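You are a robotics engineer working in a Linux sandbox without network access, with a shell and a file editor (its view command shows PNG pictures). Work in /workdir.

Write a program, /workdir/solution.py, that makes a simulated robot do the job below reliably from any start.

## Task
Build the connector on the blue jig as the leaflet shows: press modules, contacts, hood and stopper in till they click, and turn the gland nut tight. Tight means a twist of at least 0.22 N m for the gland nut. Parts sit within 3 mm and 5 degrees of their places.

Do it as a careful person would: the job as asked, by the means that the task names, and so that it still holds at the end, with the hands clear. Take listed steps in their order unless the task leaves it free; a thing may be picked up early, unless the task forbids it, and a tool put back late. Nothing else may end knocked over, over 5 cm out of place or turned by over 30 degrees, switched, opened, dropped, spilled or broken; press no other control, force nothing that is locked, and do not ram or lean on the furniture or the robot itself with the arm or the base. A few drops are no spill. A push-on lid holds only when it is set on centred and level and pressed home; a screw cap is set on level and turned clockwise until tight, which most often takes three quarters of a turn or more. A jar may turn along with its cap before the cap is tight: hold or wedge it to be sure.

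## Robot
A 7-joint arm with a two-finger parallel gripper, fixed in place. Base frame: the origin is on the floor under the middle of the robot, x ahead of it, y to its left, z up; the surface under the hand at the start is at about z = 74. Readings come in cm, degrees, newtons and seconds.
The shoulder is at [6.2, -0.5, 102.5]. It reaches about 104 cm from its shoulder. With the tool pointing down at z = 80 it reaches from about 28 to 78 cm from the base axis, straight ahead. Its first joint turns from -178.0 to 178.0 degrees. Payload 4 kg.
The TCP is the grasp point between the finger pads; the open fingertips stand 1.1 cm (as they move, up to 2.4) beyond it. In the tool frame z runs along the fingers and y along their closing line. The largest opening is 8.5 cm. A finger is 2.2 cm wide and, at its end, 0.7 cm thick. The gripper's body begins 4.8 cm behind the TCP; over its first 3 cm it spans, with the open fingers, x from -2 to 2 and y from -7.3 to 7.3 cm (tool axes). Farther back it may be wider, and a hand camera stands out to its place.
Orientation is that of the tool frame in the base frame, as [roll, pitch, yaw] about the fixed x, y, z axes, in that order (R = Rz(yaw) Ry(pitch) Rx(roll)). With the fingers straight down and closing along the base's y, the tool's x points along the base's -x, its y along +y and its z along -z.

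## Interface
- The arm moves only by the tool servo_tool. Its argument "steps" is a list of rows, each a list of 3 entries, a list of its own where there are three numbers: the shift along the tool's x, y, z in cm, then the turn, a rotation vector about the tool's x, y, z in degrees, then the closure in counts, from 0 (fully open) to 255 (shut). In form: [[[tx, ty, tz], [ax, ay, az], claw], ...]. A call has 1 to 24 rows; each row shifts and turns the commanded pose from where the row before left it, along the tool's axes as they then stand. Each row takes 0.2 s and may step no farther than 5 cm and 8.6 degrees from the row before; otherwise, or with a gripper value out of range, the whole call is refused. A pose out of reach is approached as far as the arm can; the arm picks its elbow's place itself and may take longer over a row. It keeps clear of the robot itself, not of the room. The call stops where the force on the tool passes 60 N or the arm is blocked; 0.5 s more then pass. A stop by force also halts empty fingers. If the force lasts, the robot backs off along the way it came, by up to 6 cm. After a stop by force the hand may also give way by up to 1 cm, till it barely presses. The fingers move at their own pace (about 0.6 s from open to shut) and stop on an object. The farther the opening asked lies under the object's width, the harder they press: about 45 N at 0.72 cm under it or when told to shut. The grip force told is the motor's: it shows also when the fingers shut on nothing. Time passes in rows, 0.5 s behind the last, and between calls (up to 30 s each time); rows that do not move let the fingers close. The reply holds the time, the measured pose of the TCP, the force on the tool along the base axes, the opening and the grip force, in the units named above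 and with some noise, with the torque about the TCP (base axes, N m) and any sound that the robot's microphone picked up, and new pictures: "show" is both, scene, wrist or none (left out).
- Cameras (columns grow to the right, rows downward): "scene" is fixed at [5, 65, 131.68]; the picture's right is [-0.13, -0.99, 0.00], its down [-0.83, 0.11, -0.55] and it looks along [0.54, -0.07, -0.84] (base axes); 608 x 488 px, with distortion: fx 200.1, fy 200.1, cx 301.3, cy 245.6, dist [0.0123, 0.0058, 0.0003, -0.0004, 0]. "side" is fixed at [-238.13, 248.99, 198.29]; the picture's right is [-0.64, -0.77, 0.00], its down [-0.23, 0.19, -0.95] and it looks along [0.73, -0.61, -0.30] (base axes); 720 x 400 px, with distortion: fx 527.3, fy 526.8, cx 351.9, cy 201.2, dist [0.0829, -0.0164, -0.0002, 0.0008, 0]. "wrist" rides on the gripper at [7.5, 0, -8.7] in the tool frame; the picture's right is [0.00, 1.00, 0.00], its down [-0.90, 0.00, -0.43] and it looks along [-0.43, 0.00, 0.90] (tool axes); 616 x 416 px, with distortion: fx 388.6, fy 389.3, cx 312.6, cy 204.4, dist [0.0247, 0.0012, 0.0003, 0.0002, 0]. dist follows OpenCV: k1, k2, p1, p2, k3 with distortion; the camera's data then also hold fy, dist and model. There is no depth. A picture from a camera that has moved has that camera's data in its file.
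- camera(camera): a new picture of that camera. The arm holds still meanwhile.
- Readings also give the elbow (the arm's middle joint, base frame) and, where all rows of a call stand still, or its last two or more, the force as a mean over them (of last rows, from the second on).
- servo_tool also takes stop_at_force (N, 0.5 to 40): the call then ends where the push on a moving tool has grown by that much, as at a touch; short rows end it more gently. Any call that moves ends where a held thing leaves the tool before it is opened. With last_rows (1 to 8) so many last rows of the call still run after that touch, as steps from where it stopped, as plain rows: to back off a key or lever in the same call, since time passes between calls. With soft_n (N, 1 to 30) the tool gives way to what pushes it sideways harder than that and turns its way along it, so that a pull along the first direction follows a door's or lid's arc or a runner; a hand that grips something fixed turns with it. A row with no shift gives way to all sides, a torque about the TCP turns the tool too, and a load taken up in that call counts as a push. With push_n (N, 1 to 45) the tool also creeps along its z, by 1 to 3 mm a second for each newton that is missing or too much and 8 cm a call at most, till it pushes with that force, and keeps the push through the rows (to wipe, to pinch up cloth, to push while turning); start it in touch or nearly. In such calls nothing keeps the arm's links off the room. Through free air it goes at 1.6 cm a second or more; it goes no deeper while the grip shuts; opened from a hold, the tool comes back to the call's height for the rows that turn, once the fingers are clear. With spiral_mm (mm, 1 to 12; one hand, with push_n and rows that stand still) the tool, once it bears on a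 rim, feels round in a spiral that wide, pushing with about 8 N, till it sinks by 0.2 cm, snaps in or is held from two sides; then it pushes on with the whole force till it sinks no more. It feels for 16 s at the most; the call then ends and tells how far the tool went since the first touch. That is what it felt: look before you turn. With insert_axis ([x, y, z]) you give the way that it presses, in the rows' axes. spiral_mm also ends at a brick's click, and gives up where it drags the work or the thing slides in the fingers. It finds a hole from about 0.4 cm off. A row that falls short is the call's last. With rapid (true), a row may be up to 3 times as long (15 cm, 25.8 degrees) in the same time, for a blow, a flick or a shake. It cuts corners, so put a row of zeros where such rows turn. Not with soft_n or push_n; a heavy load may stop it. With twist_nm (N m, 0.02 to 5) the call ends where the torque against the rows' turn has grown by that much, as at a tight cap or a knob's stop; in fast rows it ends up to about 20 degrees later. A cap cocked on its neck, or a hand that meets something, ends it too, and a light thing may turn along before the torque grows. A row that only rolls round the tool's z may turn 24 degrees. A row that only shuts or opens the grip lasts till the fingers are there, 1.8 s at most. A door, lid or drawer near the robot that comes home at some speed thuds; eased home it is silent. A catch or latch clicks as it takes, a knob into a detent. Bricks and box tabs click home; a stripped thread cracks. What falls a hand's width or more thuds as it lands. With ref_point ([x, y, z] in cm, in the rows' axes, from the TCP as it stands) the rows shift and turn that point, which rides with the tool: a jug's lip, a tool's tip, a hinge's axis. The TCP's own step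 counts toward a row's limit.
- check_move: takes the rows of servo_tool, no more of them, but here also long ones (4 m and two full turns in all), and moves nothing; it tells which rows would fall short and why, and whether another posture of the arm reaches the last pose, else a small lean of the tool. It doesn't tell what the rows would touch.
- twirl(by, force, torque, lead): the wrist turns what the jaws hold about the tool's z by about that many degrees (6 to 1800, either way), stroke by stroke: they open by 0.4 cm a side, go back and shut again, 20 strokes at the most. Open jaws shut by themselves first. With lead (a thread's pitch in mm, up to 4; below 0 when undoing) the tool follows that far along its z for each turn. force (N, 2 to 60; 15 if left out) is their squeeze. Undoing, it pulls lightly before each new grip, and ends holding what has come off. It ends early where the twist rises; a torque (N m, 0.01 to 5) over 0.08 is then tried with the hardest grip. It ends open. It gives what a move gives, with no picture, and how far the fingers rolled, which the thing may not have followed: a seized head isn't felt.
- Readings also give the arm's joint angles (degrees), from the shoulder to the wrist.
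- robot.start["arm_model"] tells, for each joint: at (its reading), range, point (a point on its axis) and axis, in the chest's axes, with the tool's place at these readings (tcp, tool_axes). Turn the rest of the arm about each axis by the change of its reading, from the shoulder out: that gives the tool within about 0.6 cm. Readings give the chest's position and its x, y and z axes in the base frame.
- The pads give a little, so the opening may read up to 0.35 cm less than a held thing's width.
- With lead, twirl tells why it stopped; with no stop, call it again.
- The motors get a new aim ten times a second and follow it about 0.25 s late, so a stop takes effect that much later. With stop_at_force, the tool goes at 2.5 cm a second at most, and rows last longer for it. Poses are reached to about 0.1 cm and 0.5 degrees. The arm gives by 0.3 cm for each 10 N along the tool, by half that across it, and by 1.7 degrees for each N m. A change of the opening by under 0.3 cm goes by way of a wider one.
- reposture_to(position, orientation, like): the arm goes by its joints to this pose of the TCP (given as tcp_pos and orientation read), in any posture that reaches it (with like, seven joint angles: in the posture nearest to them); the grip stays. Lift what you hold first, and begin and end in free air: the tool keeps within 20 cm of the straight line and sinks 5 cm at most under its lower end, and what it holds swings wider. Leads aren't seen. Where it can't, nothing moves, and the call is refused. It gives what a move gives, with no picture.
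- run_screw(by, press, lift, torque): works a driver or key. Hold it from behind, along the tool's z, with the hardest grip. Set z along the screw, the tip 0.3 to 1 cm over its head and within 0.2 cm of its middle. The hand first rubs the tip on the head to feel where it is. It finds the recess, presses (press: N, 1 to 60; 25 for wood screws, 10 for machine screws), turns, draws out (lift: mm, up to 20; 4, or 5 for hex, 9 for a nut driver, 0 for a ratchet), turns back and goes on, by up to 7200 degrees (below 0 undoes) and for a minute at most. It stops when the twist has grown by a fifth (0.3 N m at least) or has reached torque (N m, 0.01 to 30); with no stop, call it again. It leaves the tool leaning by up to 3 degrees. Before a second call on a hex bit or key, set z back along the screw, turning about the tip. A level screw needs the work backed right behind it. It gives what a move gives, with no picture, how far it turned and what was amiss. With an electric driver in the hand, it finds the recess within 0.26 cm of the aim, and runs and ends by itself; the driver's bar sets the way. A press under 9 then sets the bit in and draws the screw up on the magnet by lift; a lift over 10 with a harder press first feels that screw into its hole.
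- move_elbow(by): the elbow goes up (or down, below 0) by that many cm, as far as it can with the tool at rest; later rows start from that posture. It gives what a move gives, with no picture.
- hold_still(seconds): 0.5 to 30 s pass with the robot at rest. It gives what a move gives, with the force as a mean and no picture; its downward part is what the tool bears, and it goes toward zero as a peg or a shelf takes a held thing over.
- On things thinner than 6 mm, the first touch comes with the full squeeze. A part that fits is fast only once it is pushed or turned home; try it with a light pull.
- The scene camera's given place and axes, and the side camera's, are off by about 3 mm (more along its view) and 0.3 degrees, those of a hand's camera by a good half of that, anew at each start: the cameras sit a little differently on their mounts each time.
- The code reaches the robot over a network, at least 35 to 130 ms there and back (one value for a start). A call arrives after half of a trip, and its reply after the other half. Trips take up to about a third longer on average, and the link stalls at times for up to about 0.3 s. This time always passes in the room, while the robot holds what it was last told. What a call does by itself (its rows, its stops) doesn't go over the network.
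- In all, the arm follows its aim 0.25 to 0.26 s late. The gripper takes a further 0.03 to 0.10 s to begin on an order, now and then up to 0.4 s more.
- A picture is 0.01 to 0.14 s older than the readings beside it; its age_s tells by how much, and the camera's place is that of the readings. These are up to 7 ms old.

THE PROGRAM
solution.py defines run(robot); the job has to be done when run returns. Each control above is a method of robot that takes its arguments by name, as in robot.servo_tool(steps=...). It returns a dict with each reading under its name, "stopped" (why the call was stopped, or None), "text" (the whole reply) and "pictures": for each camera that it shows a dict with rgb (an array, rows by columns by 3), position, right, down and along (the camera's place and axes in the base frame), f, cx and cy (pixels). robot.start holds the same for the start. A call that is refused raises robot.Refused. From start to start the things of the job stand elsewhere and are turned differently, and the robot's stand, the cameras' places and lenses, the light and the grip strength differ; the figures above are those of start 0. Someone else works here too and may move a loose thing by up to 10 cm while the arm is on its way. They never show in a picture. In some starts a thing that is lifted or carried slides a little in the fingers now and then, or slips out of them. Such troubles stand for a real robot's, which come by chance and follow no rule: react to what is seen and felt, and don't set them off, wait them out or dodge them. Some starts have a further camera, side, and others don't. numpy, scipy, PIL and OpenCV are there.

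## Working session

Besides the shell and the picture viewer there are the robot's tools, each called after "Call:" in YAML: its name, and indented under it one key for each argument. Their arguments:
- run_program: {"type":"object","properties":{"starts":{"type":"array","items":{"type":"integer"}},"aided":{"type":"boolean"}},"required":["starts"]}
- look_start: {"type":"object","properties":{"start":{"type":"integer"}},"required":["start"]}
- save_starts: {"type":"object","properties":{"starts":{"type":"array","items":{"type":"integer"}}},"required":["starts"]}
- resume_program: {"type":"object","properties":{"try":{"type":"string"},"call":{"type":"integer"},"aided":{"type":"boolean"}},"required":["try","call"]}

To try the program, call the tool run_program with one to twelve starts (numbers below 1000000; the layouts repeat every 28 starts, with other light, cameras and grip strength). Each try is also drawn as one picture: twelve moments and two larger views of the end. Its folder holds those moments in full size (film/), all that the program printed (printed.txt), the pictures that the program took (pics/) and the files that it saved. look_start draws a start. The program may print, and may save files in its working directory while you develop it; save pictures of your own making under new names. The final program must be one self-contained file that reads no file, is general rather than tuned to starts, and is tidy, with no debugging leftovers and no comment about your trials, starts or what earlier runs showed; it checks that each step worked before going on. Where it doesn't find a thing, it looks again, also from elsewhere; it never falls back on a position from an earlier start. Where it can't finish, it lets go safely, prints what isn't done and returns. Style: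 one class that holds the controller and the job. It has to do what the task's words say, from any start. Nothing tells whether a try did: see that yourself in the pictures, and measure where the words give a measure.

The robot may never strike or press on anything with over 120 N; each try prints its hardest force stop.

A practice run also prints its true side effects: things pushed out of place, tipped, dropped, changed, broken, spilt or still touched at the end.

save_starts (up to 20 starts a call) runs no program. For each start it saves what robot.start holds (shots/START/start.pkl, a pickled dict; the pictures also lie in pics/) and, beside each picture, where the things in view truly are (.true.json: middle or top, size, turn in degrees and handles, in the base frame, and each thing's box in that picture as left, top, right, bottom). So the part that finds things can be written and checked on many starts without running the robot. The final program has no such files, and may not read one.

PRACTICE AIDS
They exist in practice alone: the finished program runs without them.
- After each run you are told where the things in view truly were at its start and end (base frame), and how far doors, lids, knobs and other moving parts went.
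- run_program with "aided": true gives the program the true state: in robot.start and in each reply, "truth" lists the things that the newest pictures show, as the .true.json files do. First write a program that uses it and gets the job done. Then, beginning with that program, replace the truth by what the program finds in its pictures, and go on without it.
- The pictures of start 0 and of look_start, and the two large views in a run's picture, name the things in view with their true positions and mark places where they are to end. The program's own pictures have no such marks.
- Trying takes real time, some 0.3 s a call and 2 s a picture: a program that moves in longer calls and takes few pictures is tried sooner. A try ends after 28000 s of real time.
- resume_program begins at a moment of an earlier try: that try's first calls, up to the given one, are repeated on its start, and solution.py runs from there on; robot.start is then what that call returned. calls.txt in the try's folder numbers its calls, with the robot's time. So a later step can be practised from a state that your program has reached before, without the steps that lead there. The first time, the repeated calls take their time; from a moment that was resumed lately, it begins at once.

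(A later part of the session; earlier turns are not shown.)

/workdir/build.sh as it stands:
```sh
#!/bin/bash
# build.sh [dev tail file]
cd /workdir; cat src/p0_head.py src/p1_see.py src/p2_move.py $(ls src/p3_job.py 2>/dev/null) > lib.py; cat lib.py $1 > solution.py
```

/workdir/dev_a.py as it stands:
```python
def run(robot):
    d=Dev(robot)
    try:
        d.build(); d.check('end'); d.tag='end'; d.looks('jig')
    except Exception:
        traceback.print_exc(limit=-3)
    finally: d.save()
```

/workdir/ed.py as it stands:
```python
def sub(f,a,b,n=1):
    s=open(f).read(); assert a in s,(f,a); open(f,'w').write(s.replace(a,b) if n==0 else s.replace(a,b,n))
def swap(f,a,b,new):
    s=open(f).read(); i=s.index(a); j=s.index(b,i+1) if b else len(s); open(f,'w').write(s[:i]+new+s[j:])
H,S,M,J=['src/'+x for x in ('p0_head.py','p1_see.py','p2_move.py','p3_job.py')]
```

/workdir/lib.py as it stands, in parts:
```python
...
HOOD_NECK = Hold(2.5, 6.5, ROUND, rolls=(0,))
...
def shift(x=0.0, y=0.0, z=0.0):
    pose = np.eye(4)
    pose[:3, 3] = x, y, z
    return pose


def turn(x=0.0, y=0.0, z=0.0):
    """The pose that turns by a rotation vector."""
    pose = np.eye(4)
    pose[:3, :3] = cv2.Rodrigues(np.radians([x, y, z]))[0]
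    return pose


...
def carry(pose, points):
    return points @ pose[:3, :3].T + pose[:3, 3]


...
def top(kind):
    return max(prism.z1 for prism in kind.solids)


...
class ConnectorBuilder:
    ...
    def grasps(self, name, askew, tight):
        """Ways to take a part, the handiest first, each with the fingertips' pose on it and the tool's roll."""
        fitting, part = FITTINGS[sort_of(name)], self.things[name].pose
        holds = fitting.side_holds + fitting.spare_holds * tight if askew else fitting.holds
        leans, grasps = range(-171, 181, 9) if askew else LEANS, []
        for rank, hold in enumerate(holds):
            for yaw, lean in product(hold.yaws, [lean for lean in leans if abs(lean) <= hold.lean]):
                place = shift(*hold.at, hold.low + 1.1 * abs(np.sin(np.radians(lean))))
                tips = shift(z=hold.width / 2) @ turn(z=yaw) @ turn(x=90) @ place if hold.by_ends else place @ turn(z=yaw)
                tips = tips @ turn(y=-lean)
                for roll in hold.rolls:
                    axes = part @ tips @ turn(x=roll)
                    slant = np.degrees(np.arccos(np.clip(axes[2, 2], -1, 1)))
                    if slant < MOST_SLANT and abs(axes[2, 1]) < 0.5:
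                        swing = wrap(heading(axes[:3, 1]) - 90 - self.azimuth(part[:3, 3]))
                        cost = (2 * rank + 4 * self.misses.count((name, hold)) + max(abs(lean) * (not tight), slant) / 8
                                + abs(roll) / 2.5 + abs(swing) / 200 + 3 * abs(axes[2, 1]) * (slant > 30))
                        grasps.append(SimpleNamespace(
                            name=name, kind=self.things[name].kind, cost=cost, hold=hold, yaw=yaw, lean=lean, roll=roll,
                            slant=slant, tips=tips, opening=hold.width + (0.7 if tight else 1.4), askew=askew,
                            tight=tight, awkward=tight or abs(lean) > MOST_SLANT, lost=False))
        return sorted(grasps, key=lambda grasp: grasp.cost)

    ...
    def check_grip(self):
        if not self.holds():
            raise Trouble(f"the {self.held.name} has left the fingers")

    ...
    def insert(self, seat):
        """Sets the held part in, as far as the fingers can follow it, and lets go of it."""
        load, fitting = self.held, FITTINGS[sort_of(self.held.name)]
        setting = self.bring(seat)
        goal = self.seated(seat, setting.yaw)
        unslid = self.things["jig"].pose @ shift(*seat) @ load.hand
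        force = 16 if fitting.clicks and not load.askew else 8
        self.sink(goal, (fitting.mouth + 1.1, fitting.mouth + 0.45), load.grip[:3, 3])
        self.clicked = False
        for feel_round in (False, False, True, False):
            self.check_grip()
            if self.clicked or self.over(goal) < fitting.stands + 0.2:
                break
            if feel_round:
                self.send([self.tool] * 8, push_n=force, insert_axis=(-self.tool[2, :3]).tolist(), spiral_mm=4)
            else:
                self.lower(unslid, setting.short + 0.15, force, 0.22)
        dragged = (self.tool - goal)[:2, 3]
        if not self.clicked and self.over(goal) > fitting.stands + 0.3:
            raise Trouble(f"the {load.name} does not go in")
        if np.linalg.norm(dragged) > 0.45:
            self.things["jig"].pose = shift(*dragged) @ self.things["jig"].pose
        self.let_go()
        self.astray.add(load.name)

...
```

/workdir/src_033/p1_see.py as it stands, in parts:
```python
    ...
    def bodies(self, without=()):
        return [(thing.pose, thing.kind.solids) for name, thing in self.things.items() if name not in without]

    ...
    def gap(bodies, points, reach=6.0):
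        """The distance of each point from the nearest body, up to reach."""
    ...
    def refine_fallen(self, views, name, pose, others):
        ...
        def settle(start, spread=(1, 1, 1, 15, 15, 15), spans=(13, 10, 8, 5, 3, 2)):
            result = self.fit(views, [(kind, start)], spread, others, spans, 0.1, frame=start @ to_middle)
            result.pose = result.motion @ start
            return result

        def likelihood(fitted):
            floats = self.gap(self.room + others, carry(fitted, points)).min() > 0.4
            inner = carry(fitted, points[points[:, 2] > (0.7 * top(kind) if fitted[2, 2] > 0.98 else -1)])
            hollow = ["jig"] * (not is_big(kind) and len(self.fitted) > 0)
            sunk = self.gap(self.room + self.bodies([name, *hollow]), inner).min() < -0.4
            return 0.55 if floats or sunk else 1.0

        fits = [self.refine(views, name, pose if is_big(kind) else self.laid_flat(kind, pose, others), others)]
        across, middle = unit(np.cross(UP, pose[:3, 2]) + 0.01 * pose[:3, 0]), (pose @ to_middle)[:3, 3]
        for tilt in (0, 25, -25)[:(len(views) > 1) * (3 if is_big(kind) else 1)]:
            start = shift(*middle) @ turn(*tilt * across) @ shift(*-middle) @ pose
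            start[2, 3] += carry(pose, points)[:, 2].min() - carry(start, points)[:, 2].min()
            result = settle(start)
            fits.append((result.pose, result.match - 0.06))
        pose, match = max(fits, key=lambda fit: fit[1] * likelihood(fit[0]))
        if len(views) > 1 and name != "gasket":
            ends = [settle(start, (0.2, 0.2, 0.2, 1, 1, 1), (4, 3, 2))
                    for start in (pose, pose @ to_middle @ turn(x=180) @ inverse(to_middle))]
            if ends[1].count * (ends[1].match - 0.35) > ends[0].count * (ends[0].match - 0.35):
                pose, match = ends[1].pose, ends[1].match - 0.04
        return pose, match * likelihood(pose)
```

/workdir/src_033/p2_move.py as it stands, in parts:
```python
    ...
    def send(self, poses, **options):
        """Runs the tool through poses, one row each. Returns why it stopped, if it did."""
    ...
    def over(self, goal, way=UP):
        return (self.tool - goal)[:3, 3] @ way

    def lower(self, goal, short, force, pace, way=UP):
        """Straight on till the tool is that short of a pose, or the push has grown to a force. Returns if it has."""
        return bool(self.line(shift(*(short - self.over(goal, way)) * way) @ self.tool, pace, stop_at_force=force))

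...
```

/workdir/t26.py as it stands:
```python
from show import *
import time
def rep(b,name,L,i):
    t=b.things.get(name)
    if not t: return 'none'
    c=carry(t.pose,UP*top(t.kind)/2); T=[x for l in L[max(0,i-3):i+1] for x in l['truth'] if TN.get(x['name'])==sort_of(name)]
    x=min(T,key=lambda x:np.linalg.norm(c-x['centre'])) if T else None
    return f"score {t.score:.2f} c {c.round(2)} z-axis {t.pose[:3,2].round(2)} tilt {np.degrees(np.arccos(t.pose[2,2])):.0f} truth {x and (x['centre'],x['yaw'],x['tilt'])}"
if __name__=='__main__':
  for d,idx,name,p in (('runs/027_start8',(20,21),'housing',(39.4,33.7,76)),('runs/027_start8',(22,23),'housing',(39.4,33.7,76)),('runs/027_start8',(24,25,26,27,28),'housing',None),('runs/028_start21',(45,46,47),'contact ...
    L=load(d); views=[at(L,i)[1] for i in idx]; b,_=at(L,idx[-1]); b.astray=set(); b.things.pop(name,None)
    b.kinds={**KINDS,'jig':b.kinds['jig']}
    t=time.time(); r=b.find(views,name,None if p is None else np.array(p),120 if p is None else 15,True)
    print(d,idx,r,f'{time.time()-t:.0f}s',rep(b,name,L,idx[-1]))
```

```bash
cd /workdir && cat tmp/base_fallen.txt | cut -c1-130
```

```text
033_start10 24 round grommet 8s score 0.83 c [48.9   5.34 74.84] z-axis [0.55 0.83 0.  ] tilt 90 truth ([48.9, 5.3, 74.9], -34.0, 
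033_start10 27 round grommet 7s score 0.83 c [48.86  5.34 74.86] z-axis [0.55 0.83 0.  ] tilt 90 truth ([48.9, 5.3, 74.9], -34.0, 
033_start10 32 round grommet 6s score 0.80 c [42.41 20.11 74.84] z-axis [0.28 0.96 0.  ] tilt 90 truth ([42.4, 20.1, 74.9], -15.0,
033_start10 35 round grommet 4s score 0.85 c [42.38 20.09 74.86] z-axis [-0.27 -0.96 -0.  ] tilt 90 truth ([42.4, 20.1, 74.9], -15
033_start10 41 round stopper 8s score 0.72 c [46.41  6.08 73.94] z-axis [ 0.03 -0.1   0.99] tilt 6 truth ([46.4, 6.0, 75.3], 157.0
033_start10 44 round stopper 7s score 0.80 c [46.43  5.97 73.82] z-axis [0.   0.01 1.  ] tilt 1 truth ([46.4, 6.0, 75.3], 157.0, 1
033_start11 24 round nut 9s score 0.86 c [11.66 69.54 77.94] z-axis [0.04 0.04 1.  ] tilt 3 truth None
033_start11 27 round nut 11s score 0.82 c [11.67 69.62 77.93] z-axis [ 0.01 -0.01  1.  ] tilt 1 truth None
033_start14 18 round gasket 20s score 0.48 c [41.13  5.9  77.67] z-axis [ 0.56 -0.47  0.68] tilt 47 truth ([41.1, 5.9, 77.7], 50.0
033_start14 21 round gasket 18s score 0.47 c [41.14  5.89 77.57] z-axis [ 0.56 -0.48  0.68] tilt 47 truth ([41.1, 5.9, 77.7], 50.0
033_start14 24 sweep gasket 19s score 0.58 c [41.1   5.82 77.54] z-axis [ 0.55 -0.47  0.69] tilt 47 truth ([41.1, 5.9, 77.7], 50.0
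033_start14 29 round gasket 21s score 0.48 c [41.1   5.89 77.72] z-axis [ 0.56 -0.47  0.68] tilt 47 truth ([41.1, 5.9, 77.7], 50.0
033_start14 34 round gasket 4s score 0.96 c [ 40.12 -10.45  74.35] z-axis [0. 0. 1.] tilt 0 truth ([40.1, -10.4, 74.3], 0.0, 0)
033_start14 37 round gasket 3s score 0.99 c [ 40.1  -10.42  74.35] z-axis [0. 0. 1.] tilt 0 truth ([40.1, -10.4, 74.3], 0.0, 0)
033_start19 22 round contact 5 4s none
033_start19 25 sweep contact 5 9s score 0.60 c [41.61  4.81 80.78] z-axis [0.48 0.06 0.87] tilt 29 truth ([42.6, 5.1, 80.7], -79.0
033_start19 30 round contact 5 10s none
033_start19 36 round contact 5 3s none
033_start19 43 round contact 5 3s none
033_start19 46 sweep contact 5 11s none
033_start5 18 round hood 34s score 0.47 c [83.72 30.54 78.01] z-axis [0. 0. 1.] tilt 0 truth ([83.7, 30.5, 78.0], -47.0, 0)
033_start5 21 round hood 30s score 0.49 c [83.7  30.55 78.01] z-axis [0. 0. 1.] tilt 0 truth ([83.7, 30.5, 78.0], -47.0, 0)
033_start9 21 round contact 6 6s score 0.76 c [42.16 40.07 74.5 ] z-axis [ 0.32 -0.94  0.07] tilt 86 truth ([42.2, 40.1, 74.5], 20
033_start9 24 round contact 6 6s score 0.86 c [42.18 40.16 74.48] z-axis [ 0.31 -0.95  0.  ] tilt 90 truth ([42.2, 40.1, 74.5], 20
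033_start9 29 round contact 6 12s score 0.83 c [30.21 41.81 74.44] z-axis [ 0.5  -0.86  0.05] tilt 87 truth ([30.2, 41.8, 74.5], 3
033_start9 32 round contact 6 10s score 0.90 c [30.18 41.78 74.49] z-axis [ 0.5  -0.86  0.  ] tilt 90 truth ([30.2, 41.8, 74.5], 3
031_start0 13 round housing 39s score 0.93 c [30.94 26.92 77.49] z-axis [-0.06 -0.07  1.  ] tilt 5 truth ([31.0, 26.9, 77.5], -44.
031_start0 16 round housing 31s score 0.88 c [30.97 26.91 77.51] z-axis [-0.06 -0.07  1.  ] tilt 5 truth ([31.0, 26.9, 77.5], -44.
031_start0 20 round housing 37s score 0.88 c [31.27 27.25 77.55] z-axis [-0.07 -0.08  0.99] tilt 6 truth ([31.3, 27.2, 77.6], -44.
031_start0 23 round housing 32s score 0.91 c [31.25 27.26 77.57] z-axis [-0.07 -0.08  0.99] tilt 6 truth ([31.3, 27.2, 77.6], -44.
031_start14 18 round gasket 16s score 0.48 c [41.1   5.87 77.72] z-axis [ 0.56 -0.47  0.68] tilt 47 truth ([41.0, 5.9, 77.7], 50.0
031_start14 21 round gasket 15s score 0.45 c [41.24  5.68 77.81] z-axis [ 0.62 -0.52  0.59] tilt 54 truth ([41.0, 5.9, 77.7], 50.0
031_start14 24 sweep gasket 14s score 0.61 c [41.09  5.71 77.77] z-axis [ 0.56 -0.47  0.69] tilt 47 truth ([41.0, 5.9, 77.7], 50.0
031_start14 29 round gasket 16s score 0.45 c [41.21  5.67 77.8 ] z-axis [ 0.61 -0.52  0.6 ] tilt 53 truth ([41.0, 5.9, 77.7], 50.0
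031_start14 34 round gasket 2s score 0.93 c [ 40.12 -10.34  74.44] z-axis [-0.  0.  1.] tilt 0 truth ([40.1, -10.3, 74.3], -1.0, 0
031_start14 37 round gasket 3s score 0.98 c [ 40.11 -10.32  74.34] z-axis [0. 0. 1.] tilt 0 truth ([40.1, -10.3, 74.3], -1.0, 0)
031_start16 21 round contact 5 8s score 0.65 c [11.36 39.96 74.56] z-axis [-0.71 -0.7  -0.  ] tilt 90 truth ([11.4, 40.0, 74.5], -
031_start16 24 round contact 5 5s score 0.51 c [11.4  40.09 74.48] z-axis [0.78 0.63 0.  ] tilt 90 truth ([11.4, 40.0, 74.5], -46.
031_start16 27 sweep contact 5 8s score 0.42 c [11.64 39.64 74.48] z-axis [0.65 0.76 0.  ] tilt 90 truth ([11.4, 40.0, 74.5], -46.
031_start16 32 round contact 5 4s score 0.78 c [11.38 39.97 74.47] z-axis [-0.71 -0.7   0.  ] tilt 90 truth ([11.4, 40.0, 74.5], -
031_start16 37 round contact 5 3s score 0.82 c [13.45 38.1  74.48] z-axis [-0.86  0.51 -0.  ] tilt 90 truth ([13.5, 38.1, 74.5], -
031_start16 40 round contact 5 6s score 0.84 c [13.47 38.12 74.48] z-axis [-0.87  0.5  -0.  ] tilt 90 truth ([13.5, 38.1, 74.5], -
031_start17 29 round grommet 7s score 0.88 c [24.15 30.87 85.84] z-axis [ 0.64 -0.77  0.01] tilt 90 truth ([24.1, 30.8, 85.8], 40.
031_start17 32 round grommet 6s score 0.87 c [24.11 30.86 85.82] z-axis [-0.64  0.77 -0.02] tilt 91 truth ([24.1, 30.8, 85.8], 40.
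031_start17 39 round nut 9s none
031_start17 42 sweep nut 12s none
031_start17 49 round nut 5s none
031_start17 57 round nut 10s none
031_start19 22 round contact 6 8s score 0.59 c [50.92  0.73 74.72] z-axis [0.13 0.99 0.11] tilt 84 truth ([50.8, 0.6, 74.5], 174.0
031_start19 25 round contact 6 5s score 0.75 c [50.87  0.64 74.5 ] z-axis [0.09 1.   0.  ] tilt 90 truth ([50.8, 0.6, 74.5], 174.0
031_start20 28 round contact 4 5s score 0.68 c [34.2  35.42 74.52] z-axis [-0.89  0.46 -0.  ] tilt 90 truth ([34.3, 35.4, 74.5], 6
031_start20 31 round contact 4 4s score 0.87 c [34.22 35.38 74.51] z-axis [-0.87  0.49  0.  ] tilt 90 truth ([34.3, 35.4, 74.5], 6
031_start8 26 round grommet 6s score 0.92 c [45.6  22.13 86.29] z-axis [-0. -0.  1.] tilt 0 truth ([45.6, 22.1, 86.3], -120.0, 0)
031_start8 29 round grommet 6s score 0.93 c [45.59 22.14 86.29] z-axis [-0.  0.  1.] tilt 0 truth ([45.6, 22.1, 86.3], -120.0, 0)
031_start8 36 round stopper 5s score 0.66 c [41.45 14.9  74.88] z-axis [0.41 0.84 0.34] tilt 70 truth ([41.4, 14.9, 74.8], -166.0,
031_start8 39 round stopper 5s score 0.67 c [41.36 14.94 74.79] z-axis [0.44 0.83 0.34] tilt 70 truth ([41.4, 14.9, 74.8], -166.0,
031_start8 44 round stopper 6s score 0.73 c [33.68 33.73 74.9 ] z-axis [0.97 0.25 0.02] tilt 89 truth ([33.7, 33.7, 74.9], 105.0, 
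031_start8 47 round stopper 4s score 0.76 c [33.66 33.74 74.85] z-axis [0.97 0.25 0.  ] tilt 90 truth ([33.7, 33.7, 74.9], 105.0, 
030_start0 16 round housing 27s score 0.87 c [43.46 25.1  75.87] z-axis [-0.01 -0.    1.  ] tilt 1 truth ([43.4, 25.1, 75.9], -88.
030_start0 19 round housing 14s score 0.93 c [43.39 25.08 75.91] z-axis [0. 0. 1.] tilt 0 truth ([43.4, 25.1, 75.9], -88.0, 0)
030_start1 24 round housing 36s none
030_start1 27 sweep housing 29s score 0.92 c [43.5   8.55 76.61] z-axis [-0.05  0.05  1.  ] tilt 4 truth ([43.6, 8.5, 76.6], -32.0
030_start1 32 round housing 28s score 0.91 c [43.55  8.43 76.56] z-axis [-0.05  0.05  1.  ] tilt 4 truth ([43.6, 8.5, 76.6], -32.0
030_start12 25 round hood 23s none
030_start12 28 sweep hood 19s none
030_start12 40 round hood 23s none
030_start12 43 sweep hood 14s none
030_start12 55 round hood 29s none
030_start12 58 sweep hood 21s none
030_start13 34 round gasket 2s score 0.97 c [52.93 18.34 74.34] z-axis [0. 0. 1.] tilt 0 truth ([52.9, 18.3, 74.3], 45.0, 0)
030_start13 37 round gasket 3s score 1.00 c [52.92 18.33 74.34] z-axis [0. 0. 1.] tilt 0 truth ([52.9, 18.3, 74.3], 45.0, 0)
030_start13 45 round orange 7s score 1.00 c [44.19 23.81 76.32] z-axis [0. 0. 1.] tilt 0 truth ([44.2, 23.8, 76.3], -150.0, 0)
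030_start13 48 round orange 8s score 0.92 c [44.23 23.81 76.27] z-axis [-0.01  0.    1.  ] tilt 0 truth ([44.2, 23.8, 76.3], -150.
030_start13 55 round blue 14s score 0.80 c [28.98 37.03 80.8 ] z-axis [0.76 0.18 0.62] tilt 51 truth ([29.0, 37.0, 80.8], 139.0, 5
030_start13 58 round blue 19s score 0.87 c [28.97 37.01 80.76] z-axis [0.76 0.18 0.63] tilt 51 truth ([29.0, 37.0, 80.8], 139.0, 5
030_start14 18 round gasket 15s score 0.49 c [41.08  5.87 77.68] z-axis [ 0.55 -0.47  0.69] tilt 47 truth ([41.0, 5.9, 77.7], 50.0
030_start14 21 round gasket 17s score 0.48 c [41.09  5.89 77.7 ] z-axis [ 0.55 -0.47  0.69] tilt 47 truth ([41.0, 5.9, 77.7], 50.0
030_start16 21 round contact 5 5s score 0.69 c [11.18 39.92 74.5 ] z-axis [-0.86 -0.51 -0.  ] tilt 90 truth ([11.3, 40.0, 74.5], -
030_start16 24 round contact 5 7s score 0.74 c [11.25 39.95 74.5 ] z-axis [-0.86 -0.5  -0.  ] tilt 90 truth ([11.3, 40.0, 74.5], -
030_start16 28 round contact 5 11s score 0.73 c [11.19 39.95 74.5 ] z-axis [-0.86 -0.51 -0.  ] tilt 90 truth ([11.3, 40.0, 74.5], 
030_start16 31 round contact 5 7s score 0.73 c [11.24 39.93 74.5 ] z-axis [-0.86 -0.51 -0.  ] tilt 90 truth ([11.3, 40.0, 74.5], -
030_start16 36 round contact 5 12s score 0.68 c [12.82 38.51 74.56] z-axis [-0.74  0.67 -0.01] tilt 91 truth ([12.9, 38.5, 74.5], 
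030_start16 39 round contact 5 9s score 0.62 c [12.95 38.59 74.33] z-axis [ 0.69 -0.72 -0.01] tilt 91 truth ([12.9, 38.5, 74.5], -
030_start19 22 round contact 6 11s score 0.66 c [44.32  5.13 81.08] z-axis [-0.63 -0.77 -0.  ] tilt 90 truth ([44.3, 5.2, 81.1], -
030_start19 25 round contact 6 6s score 0.80 c [44.31  5.17 81.11] z-axis [-0.64 -0.77  0.  ] tilt 90 truth ([44.3, 5.2, 81.1], -3
030_start19 31 round contact 6 9s score 0.59 c [40.35 -1.63 74.48] z-axis [-0.26 -0.96 -0.  ] tilt 90 truth ([40.3, -1.5, 74.5], -
030_start19 34 round contact 6 5s score 0.81 c [40.33 -1.49 74.49] z-axis [-0.28 -0.96  0.  ] tilt 90 truth ([40.3, -1.5, 74.5], -
030_start19 38 round contact 6 9s score 0.73 c [40.32 -1.48 74.49] z-axis [-0.28 -0.96  0.  ] tilt 90 truth ([40.3, -1.5, 74.5], -
030_start19 41 round contact 6 6s score 0.84 c [40.32 -1.47 74.51] z-axis [-0.27 -0.96 -0.  ] tilt 90 truth ([40.3, -1.5, 74.5], -
030_start20 28 round contact 0 8s score 0.55 c [ 7.61 53.3  76.69] z-axis [0. 0. 1.] tilt 0 truth ([7.6, 53.3, 76.7], -32.0, 0)
030_start20 31 round contact 0 6s score 0.76 c [ 7.66 53.3  76.71] z-axis [-0. -0.  1.] tilt 0 truth ([7.6, 53.3, 76.7], -32.0, 0)
030_start20 38 round contact 4 11s score 0.46 c [23.34 28.91 81.11] z-axis [ 0.55 -0.84 -0.  ] tilt 90 truth ([23.2, 28.9, 81.1], 
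030_start20 41 round contact 4 9s score 0.53 c [23.33 28.88 81.11] z-axis [ 0.52 -0.85 -0.  ] tilt 90 truth ([23.2, 28.9, 81.1], 2
030_start20 46 round contact 4 0s none
030_start20 49 sweep contact 4 4s none
030_start21 23 round orange 14s score 0.92 c [46.96  8.42 80.53] z-axis [-0.19 -0.06  0.98] tilt 12 truth ([47.0, 8.4, 80.6], 179.
030_start21 26 round orange 17s score 0.87 c [46.95  8.41 80.53] z-axis [-0.18 -0.06  0.98] tilt 11 truth ([47.0, 8.4, 80.6], 179.
030_start6 39 round gasket 2s score 0.94 c [54.98 17.09 74.31] z-axis [0. 0. 1.] tilt 0 truth ([55.0, 17.1, 74.3], 60.0, 0)
030_start6 42 round gasket 2s score 0.94 c [54.97 17.11 74.43] z-axis [ 0.01 -0.    1.  ] tilt 1 truth ([55.0, 17.1, 74.3], 60.0, 
030_start6 50 round orange 6s score 0.94 c [48.9  25.36 76.35] z-axis [-0.02  0.01  1.  ] tilt 1 truth ([48.9, 25.4, 76.3], -150.0
030_start6 53 round orange 7s score 0.96 c [48.88 25.41 76.27] z-axis [0. 0. 1.] tilt 0 truth ([48.9, 25.4, 76.3], -150.0, 0)
```

```bash
cd /workdir && grep -v ' pic ' runs/033_start5/trace.txt | sed -n '/CK hood/,$p' | cut -c1-200 | head -60; grep -h 'plan hood' runs/03[23]_*/trace.txt | cut -c1-70 | sort | uniq -c
```

```text
== CK hood call 50 t=130.0 cpu=36
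  #51 servo 23  p[75.45, 30.38, 94.57] f[0.1, -0.9, 0.3] tq0.04 w8.52 j3 -8.4 j7 -64.6   
  #53 servo 12  p[79.01, 27.18, 95.77] f[0.0, 0.4, -0.6] tq0.03 w8.52 j3 -43.4 j7 23.0   
 find hood True 0.88 [83.7  31.01 78.47] err [ 0.    0.01 -0.03] yaw -0.6 tilt 13.0/13
 plan hood (2.5, 6.5) yaw 90 lean 54 roll 0 tight 0 slant 41 cost 20.55 cpu 3
  #55 servo 5  p[79.91, 28.38, 88.42] f[0.2, -0.7, 0.0] tq0.01 w3.9 j3 -36.3 j7 2.9   
 track hood True m0.85 s0.78 [ 0.03 -0.06  0.   -0.37 -0.27  0.  ] [83.72 30.97 78.47] err [ 0.02 -0.03 -0.03] yaw -0.6 tilt 13.0/13
  #57 servo 9 {'stop_at_force': 8} p[82.04, 29.93, 85.02] f[-0.3, 0.7, -0.1] tq0.02 w3.9 j3 -34.2 j7 3.2   
  #58 servo 5 {'stop_at_force': 6} p[82.83, 30.46, 83.95] f[-0.3, -0.1, -0.6] tq-0.01 w3.9 j3 -34.1 j7 3.8   
  #59 servo 1  p[82.95, 30.53, 84.08] f[-0.2, -0.6, 0.9] tq-0.02 w3.9 j3 -34.2 j7 3.8   
  #60 servo 1  p[82.93, 30.55, 84.06] f[-1.3, -0.2, 1.0] tq0.04 w2.18 j3 -34.2 j7 3.9   
  #61 servo 3  p[82.91, 30.52, 85.85] f[0.2, 0.6, 0.2] tq-0.02 w0.02 j3 -34.8 j7 4.3 stopped in row 3: the held thing left the tool  
 TROUBLE stopped on the way up: stopped in row 3: the held thing left the tool; the commanded pose is now the measured one
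  #62 servo 1  p[82.86, 30.5, 85.92] f[-0.4, -0.4, -0.4] tq-0.02 w3.21 j3 -34.8 j7 4.3   
  #63 servo 5  p[82.87, 30.59, 90.46] f[-0.1, 0.0, 0.3] tq-0.01 w3.21 j3 -36.6 j7 5.5   
== CK hood call 63 t=156.9 cpu=42
  #64 servo 7  p[78.23, 19.32, 95.21] f[0.0, -0.7, 0.5] tq-0.01 w8.52 j3 -52.0 j7 6.6   
  #65 move_ 0 {'by': 5.769625916642866} p[78.26, 19.32, 95.19] f[-0.3, -0.1, 0.1] tq-0.01 w8.52 j3 -11.1 j7 36.9   
  #67 servo 7  p[76.67, 28.17, 98.01] f[0.2, 0.1, -0.4] tq0.03 w8.52 j3 12.9 j7 7.4   
  #69 servo 7  p[78.07, 30.13, 98.78] f[0.2, 1.0, 0.2] tq0.0 w8.52 j3 6.5 j7 33.8   
 find hood True 0.48 [83.72 30.54 78.01] err [0.02 0.04 0.01] yaw -0.0 tilt 0.0/0
  #71 servo 10  p[78.61, 21.56, 91.17] f[0.9, 0.8, 0.3] tq0.03 w8.52 j3 -11.5 j7 39.2   
  #73 servo 7  p[77.52, 28.13, 93.2] f[0.1, -0.4, 0.6] tq-0.02 w8.52 j3 14.7 j7 10.7   
  #75 servo 7  p[75.24, 32.21, 98.78] f[-0.3, 0.1, -0.2] tq0.01 w8.52 j3 15.0 j7 29.2   
 find hood True 0.49 [83.7  30.55 78.01] err [-0.    0.05  0.01] yaw -0.1 tilt 0.0/0
 plan hood (2.5, 6.5) yaw 270 lean -24 roll 0 tight 0 slant 24 cost 7.84 cpu 1
  #77 servo 24  p[70.85, 27.02, 92.05] f[-0.4, 1.1, -0.2] tq0.0 w3.88 j3 36.9 j7 -69.4   
  #78 servo 16  p[82.8, 29.84, 89.1] f[0.5, -0.2, 0.1] tq-0.02 w3.88 j3 42.9 j7 -146.0   
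 track hood True m0.85 s0.96 [ 0.05 -0.05  0.    0.    0.   -0.  ] [83.75 30.5  78.01] err [ 0.05 -0.    0.01] yaw -0.1 tilt 0.0/0
  #80 servo 8 {'stop_at_force': 8} p[83.08, 29.87, 85.24] f[0.1, -0.3, -0.9] tq-0.02 w3.88 j3 41.9 j7 -143.0   
  #81 servo 6 {'stop_at_force': 6} p[83.08, 29.86, 83.22] f[-0.2, 0.0, 0.0] tq0.02 w3.88 j3 41.3 j7 -141.7   
  #82 servo 1  p[83.08, 29.88, 83.2] f[-0.5, -0.5, 0.2] tq-0.01 w2.43 j3 41.0 j7 -141.0   
  #83 servo 3  p[83.09, 29.86, 86.7] f[0.8, -0.2, -3.7] tq0.01 w2.43 j3 41.4 j7 -143.8   
  #84 servo 24  p[39.09, 29.38, 98.95] f[1.1, -1.0, -2.5] tq0.0 w2.43 j3 28.3 j7 -57.9   
  #85 servo 20  p[33.61, 40.85, 92.28] f[-0.4, 0.6, -3.0] tq0.01 w2.43 j3 9.8 j7 -3.4   
 hold m0.95 s0.69 [ 0.06 -0.01  0.03 -0.27 -2.77 -0.48] moved [-0.3   0.    0.16] -2.8 [32.84 40.1  87.04] err [0.04 0.1  0.04] yaw 0.1 tilt 2.9/3
  #87 servo 5  p[41.63, 33.34, 98.4] f[0.0, -0.4, -2.7] tq-0.01 w2.43 j3 11.0 j7 6.4   
 track jig True m0.48 s0.36 [-0.02  0.53  0.    0.    0.   -2.79] [33.13 40.33 75.39] err [ 0.03  0.03 -0.01] yaw -0.2 tilt 0.0/0
  #89 servo 6  p[33.81, 41.0, 92.19] f[-0.4, 0.8, -2.7] tq0.0 w2.43 j3 10.4 j7 -2.9   
 hold m0.94 s0.69 [ 0.05 -0.01  0.03 -0.27 -2.73 -0.47] moved [-0.3   0.    0.16] -2.7 [33.06 40.24 86.95] err [0.06 0.04 0.05] yaw -0.5 tilt 2.7/3
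  #91 servo 3 {'stop_at_force': 8} p[33.66, 40.88, 91.04] f[0.2, -0.4, -3.0] tq0.0 w2.43 j3 10.4 j7 -3.2   
  #92 servo 2 {'stop_at_force': 8} p[33.59, 40.94, 90.44] f[0.9, -0.4, -2.6] tq0.0 w2.43 j3 10.4 j7 -3.3   
  #93 servo 1  p[33.71, 40.93, 90.39] f[-0.6, 0.7, -2.4] tq0.01 w2.43 j3 10.4 j7 -3.2   
  #94 servo 16 {'stop_at_force': 16} p[33.76, 40.95, 87.91] f[-0.8, 1.0, -2.9] tq-0.02 w2.43 j3 10.0 j7 -3.2 stopped in row 16: TOUCH snap 
  #95 servo 1  p[33.83, 40.89, 87.96] f[0.0, -0.3, 0.3] tq0.06 w3.19 j3 10.0 j7 -3.1   
 inserted left 0.17 clicked True
  #96 servo 8  p[33.77, 40.87, 96.59] f[-0.8, 0.8, -0.7] tq-0.01 w3.19 j3 9.7 j7 -4.5   
 TROUBLE None
  #97 servo 1  p[33.75, 40.86, 96.56] f[0.5, -0.5, -0.4] tq-0.04 w3.19 j3 9.7 j7 -4.5   
== CK end call 97 t=284.7 cpu=110
  #98 servo 23  p[26.24, 36.34, 89.85] f[-0.2, 0.1, 0.3] tq-0.02 w3.19 j3 22.1 j7 -147.0   
  #100 servo 24  p[34.34, 35.97, 93.02] f[0.2, 1.3, -0.3] tq0.0 w3.19 j3 -33.5 j7 23.5   
  #101 servo 8  p[36.39, 39.0, 91.66] f[0.0, 0.9, -0.3] tq0.01 w3.19 j3 -46.0 j7 55.0   
  #102 move_ 0 {'by': 3.801883638321897} p[36.38, 39.02, 91.71] f[-0.5, -0.8, -0.4] tq0.0 w3.19 j3 -8.9 j7 77.0   
      1  plan hood (2.5, 6.5) yaw 120 lean 38 roll -18 slant 27 cost 16.31 cpu
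      1  plan hood (2.5, 6.5) yaw 255 lean -45 roll -18 slant 35 cost 16.63 cp
      1  plan hood (2.5, 6.5) yaw 270 lean -24 roll 0 tight 0 slant 24 cost 7.
      1  plan hood (2.5, 6.5) yaw 270 lean -31 roll 0 slant 31 cost 8.69 cpu 1
      1  plan hood (2.5, 6.5) yaw 285 lean -31 roll 0 slant 31 cost 8.59 cpu 1
      1  plan hood (2.5, 6.5) yaw 75 lean 24 roll 0 slant 11 cost 7.19 cpu 1
      1  plan hood (2.5, 6.5) yaw 75 lean 24 roll 0 tight 0 slant 11 cost 7.20
      1  plan hood (2.5, 6.5) yaw 90 lean 45 roll 0 tight 0 slant 31 cost 10.1
      1  plan hood (2.5, 6.5) yaw 90 lean 54 roll 0 tight 0 slant 41 cost 20.5
      1  plan hood (5.3, 3.0) yaw 0 lean 0 roll 0 slant 0 cost 0.39 cpu 0
      1  plan hood (5.3, 3.0) yaw 0 lean 0 roll 0 slant 0 cost 0.45 cpu 0
      1  plan hood (5.3, 3.0) yaw 0 lean 0 roll 0 slant 0 cost 0.63 cpu 0
      1  plan hood (5.3, 3.0) yaw 0 lean 0 roll 0 slant 0 cost 0.70 cpu 0
      1  plan hood (5.3, 3.0) yaw 0 lean 0 roll 0 slant 0 cost 0.71 cpu 0
      1  plan hood (5.3, 3.0) yaw 0 lean 0 roll 0 slant 0 cost 0.76 cpu 0
      1  plan hood (5.3, 3.0) yaw 0 lean 0 roll 0 slant 6 cost 1.19 cpu 0
      1  plan hood (5.3, 3.0) yaw 0 lean 0 roll 0 tight 0 slant 6 cost 1.21 cp
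      1  plan hood (5.3, 3.0) yaw 0 lean 8 roll 0 slant 8 cost 1.65 cpu 0
      1  plan hood (5.3, 3.0) yaw 180 lean 0 roll 0 slant 0 cost 0.46 cpu 0
```

```bash
cd /workdir && export OMP_NUM_THREADS=1 OPENBLAS_NUM_THREADS=1; python - <<'E'
exec(open('ed.py').read())
sub(S,'''            sunk = self.gap(self.room + self.bodies([name, *hollow]), inner).min() < -0.4
            return 0.55 if floats or sunk else 1.0
''','''            sunk = min(self.gap(self.bodies([name, *hollow]), inner).min(),
                       self.gap(self.room, carry(fitted, points)).min()) < -0.4
            return 0.55 if floats or sunk else 1.0
''')
swap(S,'''            ends = [settle(start, (0.2''',None,'''            pivots = {top(kind), kind.solids[0].z0 + kind.solids[0].z1}
            ends = [settle(start, (0.2, 0.2, 0.2, 1, 1, 1), (4, 3, 2))
                    for start in (pose, *(pose @ shift(z=z) @ turn(x=180) for z in pivots))]
            best = max(ends, key=lambda end: end.count * (end.match * likelihood(end.pose) - 0.35))
            if best is not ends[0]:
                pose, match = best.pose, best.match - 0.04
        return pose, match * likelihood(pose)

''')
swap(J,'''        for feel_round in (False, False, True, False):''','''        dragged =''','''        stuck = felt_round = False
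        for _ in range(6):
            self.check_grip()
            left = self.over(goal)
            if self.clicked or left < fitting.stands + 0.2 or stuck and felt_round:
                break
            if stuck:
                self.send([self.tool] * 8, push_n=force, insert_axis=(-self.tool[2, :3]).tolist(), spiral_mm=4)
                stuck, felt_round = False, True
            else:
                self.lower(unslid, setting.short + 0.15, force, 0.22)
                stuck = left - self.over(goal) < 0.12
''')
sub(J,'''                place = shift(*hold.at, hold.low + 1.1 * abs(np.sin(np.radians(lean))))
                tips = shift(z=hold.width / 2) @ turn(z=yaw) @ turn(x=90) @ place if hold.by_ends else place @ turn(z=yaw)
                tips = tips @ turn(y=-lean)
''','''                sine = np.sin(np.radians(lean))
                place = shift(*hold.at, hold.low + 1.1 * abs(sine))
                across = shift(z=hold.width / 2) @ turn(z=yaw) @ turn(x=90)
                tips = across @ place if hold.by_ends else place @ turn(z=yaw)
                tips = tips @ shift(x=0.55 * sine * (hold is HOOD_NECK)) @ turn(y=-lean)
''')
E
tail -c 300 src/p1_see.py; head -c 200 src/p2_move.py; ./build.sh "dev.py dev_a.py"; timeout 570 python t28.py 14 runs/033_start10 runs/031_start8 runs/031_start16 runs/030_start16 runs/033_start9 runs/030_start20 2>&1 | cut -c1-140
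```

```text
ose, *(pose @ shift(z=z) @ turn(x=180) for z in pivots))]
            best = max(ends, key=lambda end: end.count * (end.match * likelihood(end.pose) - 0.35))
            if best is not ends[0]:
                pose, match = best.pose, best.match - 0.04
        return pose, match * likelihood(pose)

    # ---------------------------------------------------------------- the arm

    def take(self, reply):
        """Notes down a reply's readings."""
        self.reading = reply
        self.tool =033_start10 24 round grommet 10s score 0.83 c [48.9   5.34 74.84] z-axis [0.55 0.83 0.  ] tilt 90 truth ([48.9, 5.3, 74.9], -34.0, 90)
033_start10 27 round grommet 8s score 0.83 c [48.86  5.34 74.86] z-axis [0.55 0.83 0.  ] tilt 90 truth ([48.9, 5.3, 74.9], -34.0, 90)
033_start10 32 round grommet 6s score 0.80 c [42.41 20.11 74.84] z-axis [0.28 0.96 0.  ] tilt 90 truth ([42.4, 20.1, 74.9], -15.0, 90)
033_start10 35 round grommet 4s score 0.85 c [42.38 20.09 74.86] z-axis [-0.27 -0.96 -0.  ] tilt 90 truth ([42.4, 20.1, 74.9], -15.0, 90)
033_start10 41 round stopper 6s score 0.51 c [46.44  5.99 75.31] z-axis [ 0.  0. -1.] tilt 180 truth ([46.4, 6.0, 75.3], 157.0, 180)
033_start10 44 round stopper 6s score 0.58 c [46.43  5.99 75.31] z-axis [ 0.  0. -1.] tilt 180 truth ([46.4, 6.0, 75.3], 157.0, 180)
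033_start10 50 round stopper 6s score 0.63 c [37.3  -3.86 88.95] z-axis [-0. -0. -1.] tilt 180 truth ([37.3, -3.9, 88.9], 146.0, 180)
033_start10 53 round stopper 6s score 0.66 c [37.3  -3.85 88.94] z-axis [ 0.  0. -1.] tilt 180 truth ([37.3, -3.9, 88.9], 146.0, 180)
033_start10 59 round stopper 7s score 0.63 c [37.46  8.06 74.8 ] z-axis [0.93 0.19 0.32] tilt 71 truth ([37.5, 8.1, 74.8], 61.0, 73)
033_start10 62 round stopper 6s score 0.61 c [37.46  8.08 74.78] z-axis [0.93 0.18 0.31] tilt 72 truth ([37.5, 8.1, 74.8], 61.0, 73)
031_start8 26 round grommet 8s score 0.92 c [45.6  22.13 86.29] z-axis [-0. -0.  1.] tilt 0 truth ([45.6, 22.1, 86.3], -120.0, 0)
031_start8 29 round grommet 8s score 0.93 c [45.59 22.14 86.29] z-axis [-0.  0.  1.] tilt 0 truth ([45.6, 22.1, 86.3], -120.0, 0)
031_start8 36 round stopper 7s score 0.66 c [41.45 14.9  74.88] z-axis [0.41 0.84 0.34] tilt 70 truth ([41.4, 14.9, 74.8], -166.0, 73)
031_start8 39 round stopper 8s score 0.67 c [41.36 14.94 74.79] z-axis [0.44 0.83 0.34] tilt 70 truth ([41.4, 14.9, 74.8], -166.0, 73)
031_start8 44 round stopper 7s score 0.73 c [33.68 33.73 74.9 ] z-axis [0.97 0.25 0.02] tilt 89 truth ([33.7, 33.7, 74.9], 105.0, 90)
031_start8 47 round stopper 5s score 0.76 c [33.66 33.74 74.85] z-axis [0.97 0.25 0.  ] tilt 90 truth ([33.7, 33.7, 74.9], 105.0, 90)
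031_start16 21 round contact 5 9s score 0.65 c [11.36 39.96 74.56] z-axis [-0.71 -0.7  -0.  ] tilt 90 truth ([11.4, 40.0, 74.5], -46.0, 90)
031_start16 24 round contact 5 7s score 0.51 c [11.4  40.09 74.48] z-axis [0.78 0.63 0.  ] tilt 90 truth ([11.4, 40.0, 74.5], -46.0, 90)
031_start16 27 sweep contact 5 11s score 0.42 c [11.64 39.64 74.48] z-axis [0.65 0.76 0.  ] tilt 90 truth ([11.4, 40.0, 74.5], -46.0, 90)
031_start16 32 round contact 5 6s score 0.78 c [11.38 39.97 74.47] z-axis [-0.71 -0.7   0.  ] tilt 90 truth ([11.4, 40.0, 74.5], -46.0, 90)
031_start16 37 round contact 5 4s score 0.82 c [13.45 38.1  74.48] z-axis [-0.86  0.51 -0.  ] tilt 90 truth ([13.5, 38.1, 74.5], -120.0, 90)
031_start16 40 round contact 5 11s score 0.84 c [13.47 38.12 74.48] z-axis [-0.87  0.5  -0.  ] tilt 90 truth ([13.5, 38.1, 74.5], -120.0, 90
030_start16 21 round contact 5 8s score 0.69 c [11.18 39.92 74.5 ] z-axis [-0.86 -0.51 -0.  ] tilt 90 truth ([11.3, 40.0, 74.5], -59.0, 90)
030_start16 24 round contact 5 8s score 0.74 c [11.25 39.95 74.5 ] z-axis [-0.86 -0.5  -0.  ] tilt 90 truth ([11.3, 40.0, 74.5], -59.0, 90)
030_start16 28 round contact 5 12s score 0.73 c [11.19 39.95 74.5 ] z-axis [-0.86 -0.51 -0.  ] tilt 90 truth ([11.3, 40.0, 74.5], -59.0, 90)
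030_start16 31 round contact 5 7s score 0.73 c [11.24 39.93 74.5 ] z-axis [-0.86 -0.51 -0.  ] tilt 90 truth ([11.3, 40.0, 74.5], -59.0, 90)
030_start16 36 round contact 5 13s score 0.68 c [12.82 38.51 74.56] z-axis [-0.74  0.67 -0.01] tilt 91 truth ([12.9, 38.5, 74.5], -133.0, 90
030_start16 39 round contact 5 7s score 0.62 c [12.95 38.59 74.33] z-axis [ 0.69 -0.72 -0.01] tilt 91 truth ([12.9, 38.5, 74.5], -133.0, 90)
030_start16 43 round contact 5 12s score 0.67 c [12.87 38.49 74.49] z-axis [-0.71  0.7   0.03] tilt 88 truth ([12.9, 38.5, 74.5], -133.0, 90
030_start16 46 round contact 5 7s score 0.64 c [12.94 38.6  74.33] z-axis [ 0.7  -0.72 -0.01] tilt 91 truth ([12.9, 38.5, 74.5], -133.0, 90)
030_start16 50 round contact 5 4s score 0.78 c [12.81 38.48 74.5 ] z-axis [-0.74  0.67 -0.  ] tilt 90 truth ([12.9, 38.5, 74.5], -133.0, 90)
030_start16 53 round contact 5 5s score 0.79 c [12.96 38.58 74.53] z-axis [-0.69  0.73 -0.  ] tilt 90 truth ([12.9, 38.5, 74.5], -133.0, 90)
030_start16 58 round contact 5 12s score 0.58 c [13.07 38.36 74.51] z-axis [ 0.75 -0.66  0.  ] tilt 90 truth ([13.0, 38.3, 74.5], 45.0, 90)
030_start16 61 round contact 5 7s score 0.68 c [13.11 38.36 74.5 ] z-axis [ 0.74 -0.67 -0.  ] tilt 90 truth ([13.0, 38.3, 74.5], 45.0, 90)
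030_start16 65 round contact 5 9s score 0.59 c [13.12 38.36 74.5 ] z-axis [ 0.75 -0.66 -0.  ] tilt 90 truth ([13.0, 38.3, 74.5], 45.0, 90)
030_start16 68 round contact 5 6s score 0.69 c [13.1  38.36 74.5 ] z-axis [ 0.74 -0.67 -0.  ] tilt 90 truth ([13.0, 38.3, 74.5], 45.0, 90)
033_start9 21 round contact 6 6s score 0.76 c [42.16 40.07 74.5 ] z-axis [ 0.32 -0.94  0.07] tilt 86 truth ([42.2, 40.1, 74.5], 20.0, 90)
033_start9 24 round contact 6 7s score 0.86 c [42.18 40.16 74.48] z-axis [ 0.31 -0.95  0.  ] tilt 90 truth ([42.2, 40.1, 74.5], 20.0, 90)
033_start9 29 round contact 6 12s score 0.83 c [30.21 41.81 74.44] z-axis [ 0.5  -0.86  0.05] tilt 87 truth ([30.2, 41.8, 74.5], 31.0, 90)
033_start9 32 round contact 6 9s score 0.90 c [30.18 41.78 74.49] z-axis [ 0.5  -0.86  0.  ] tilt 90 truth ([30.2, 41.8, 74.5], 31.0, 90)
030_start20 28 round contact 0 8s score 0.55 c [ 7.61 53.3  76.69] z-axis [0. 0. 1.] tilt 0 truth ([7.6, 53.3, 76.7], -32.0, 0)
030_start20 31 round contact 0 7s score 0.76 c [ 7.66 53.3  76.71] z-axis [-0. -0.  1.] tilt 0 truth ([7.6, 53.3, 76.7], -32.0, 0)
030_start20 38 round contact 4 12s score 0.50 c [23.77 27.82 78.81] z-axis [-0. -0. -1.] tilt 180 truth ([23.2, 28.9, 81.1], 28.0, 90)
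030_start20 41 round contact 4 10s score 0.60 c [23.92 27.06 79.02] z-axis [ 0.  0. -1.] tilt 180 truth ([23.2, 28.9, 81.1], 28.0, 90)
030_start20 46 round contact 4 0s none
030_start20 49 sweep contact 4 3s none
030_start20 62 round contact 4 0s none
030_start20 65 sweep contact 4 5s none
030_start20 78 round contact 4 0s none
030_start20 81 sweep contact 4 3s none
030_start20 90 round contact 4 2s none
030_start20 96 round contact 4 0s none
030_start20 99 sweep contact 4 2s none
030_start20 108 round contact 4 2s none
```

```bash
cd /workdir && export OMP_NUM_THREADS=1 OPENBLAS_NUM_THREADS=1; python - <<'E'
exec(open('ed.py').read())
swap(S,'''            pivots = {top''','''            best = max(ends''','''            head = kind.solids[0]
            flips = (top(kind), head.z0 + head.z1)[:1 + (name == "stopper")]
            ends = [settle(start, (0.2, 0.2, 0.2, 1, 1, 1), (4, 3, 2))
                    for start in (pose, *(pose @ shift(z=z) @ turn(x=180) for z in flips))]
''')
E
./build.sh "dev.py dev_a.py"; timeout 570 python t28.py 4 runs/030_start20 runs/030_start19 runs/030_start21 runs/031_start17 2>&1 | cut -c1-140; awk 'length>120{print FILENAME": "FNR}' src/*.py
```

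```text
030_start20 28 round contact 0 9s score 0.55 c [ 7.61 53.3  76.69] z-axis [0. 0. 1.] tilt 0 truth ([7.6, 53.3, 76.7], -32.0, 0)
030_start20 31 round contact 0 7s score 0.76 c [ 7.66 53.3  76.71] z-axis [-0. -0.  1.] tilt 0 truth ([7.6, 53.3, 76.7], -32.0, 0)
030_start20 38 round contact 4 10s score 0.46 c [23.34 28.91 81.11] z-axis [ 0.55 -0.84 -0.  ] tilt 90 truth ([23.2, 28.9, 81.1], 28.0, 90)
030_start20 41 round contact 4 10s score 0.53 c [23.33 28.88 81.11] z-axis [ 0.52 -0.85 -0.  ] tilt 90 truth ([23.2, 28.9, 81.1], 28.0, 90)
030_start19 22 round contact 6 9s score 0.66 c [44.32  5.13 81.08] z-axis [-0.63 -0.77 -0.  ] tilt 90 truth ([44.3, 5.2, 81.1], -39.0, 90)
030_start19 25 round contact 6 5s score 0.80 c [44.31  5.17 81.11] z-axis [-0.64 -0.77  0.  ] tilt 90 truth ([44.3, 5.2, 81.1], -39.0, 90)
030_start19 31 round contact 6 7s score 0.59 c [40.35 -1.63 74.48] z-axis [-0.26 -0.96 -0.  ] tilt 90 truth ([40.3, -1.5, 74.5], -15.0, 90)
030_start19 34 round contact 6 5s score 0.81 c [40.33 -1.49 74.49] z-axis [-0.28 -0.96  0.  ] tilt 90 truth ([40.3, -1.5, 74.5], -15.0, 90)
030_start21 23 round orange 11s score 0.92 c [46.96  8.42 80.53] z-axis [-0.19 -0.06  0.98] tilt 12 truth ([47.0, 8.4, 80.6], 179.0, 11)
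030_start21 26 round orange 15s score 0.87 c [46.95  8.41 80.53] z-axis [-0.18 -0.06  0.98] tilt 11 truth ([47.0, 8.4, 80.6], 179.0, 11)
031_start17 29 round grommet 8s score 0.88 c [24.15 30.87 85.84] z-axis [ 0.64 -0.77  0.01] tilt 90 truth ([24.1, 30.8, 85.8], 40.0, 90)
031_start17 32 round grommet 7s score 0.87 c [24.11 30.86 85.82] z-axis [-0.64  0.77 -0.02] tilt 91 truth ([24.1, 30.8, 85.8], 40.0, 90)
031_start17 39 round nut 10s none
031_start17 42 sweep nut 12s none
src/p1_see.py: 312
src/p3_job.py: 271
src/p3_job.py: 326
```

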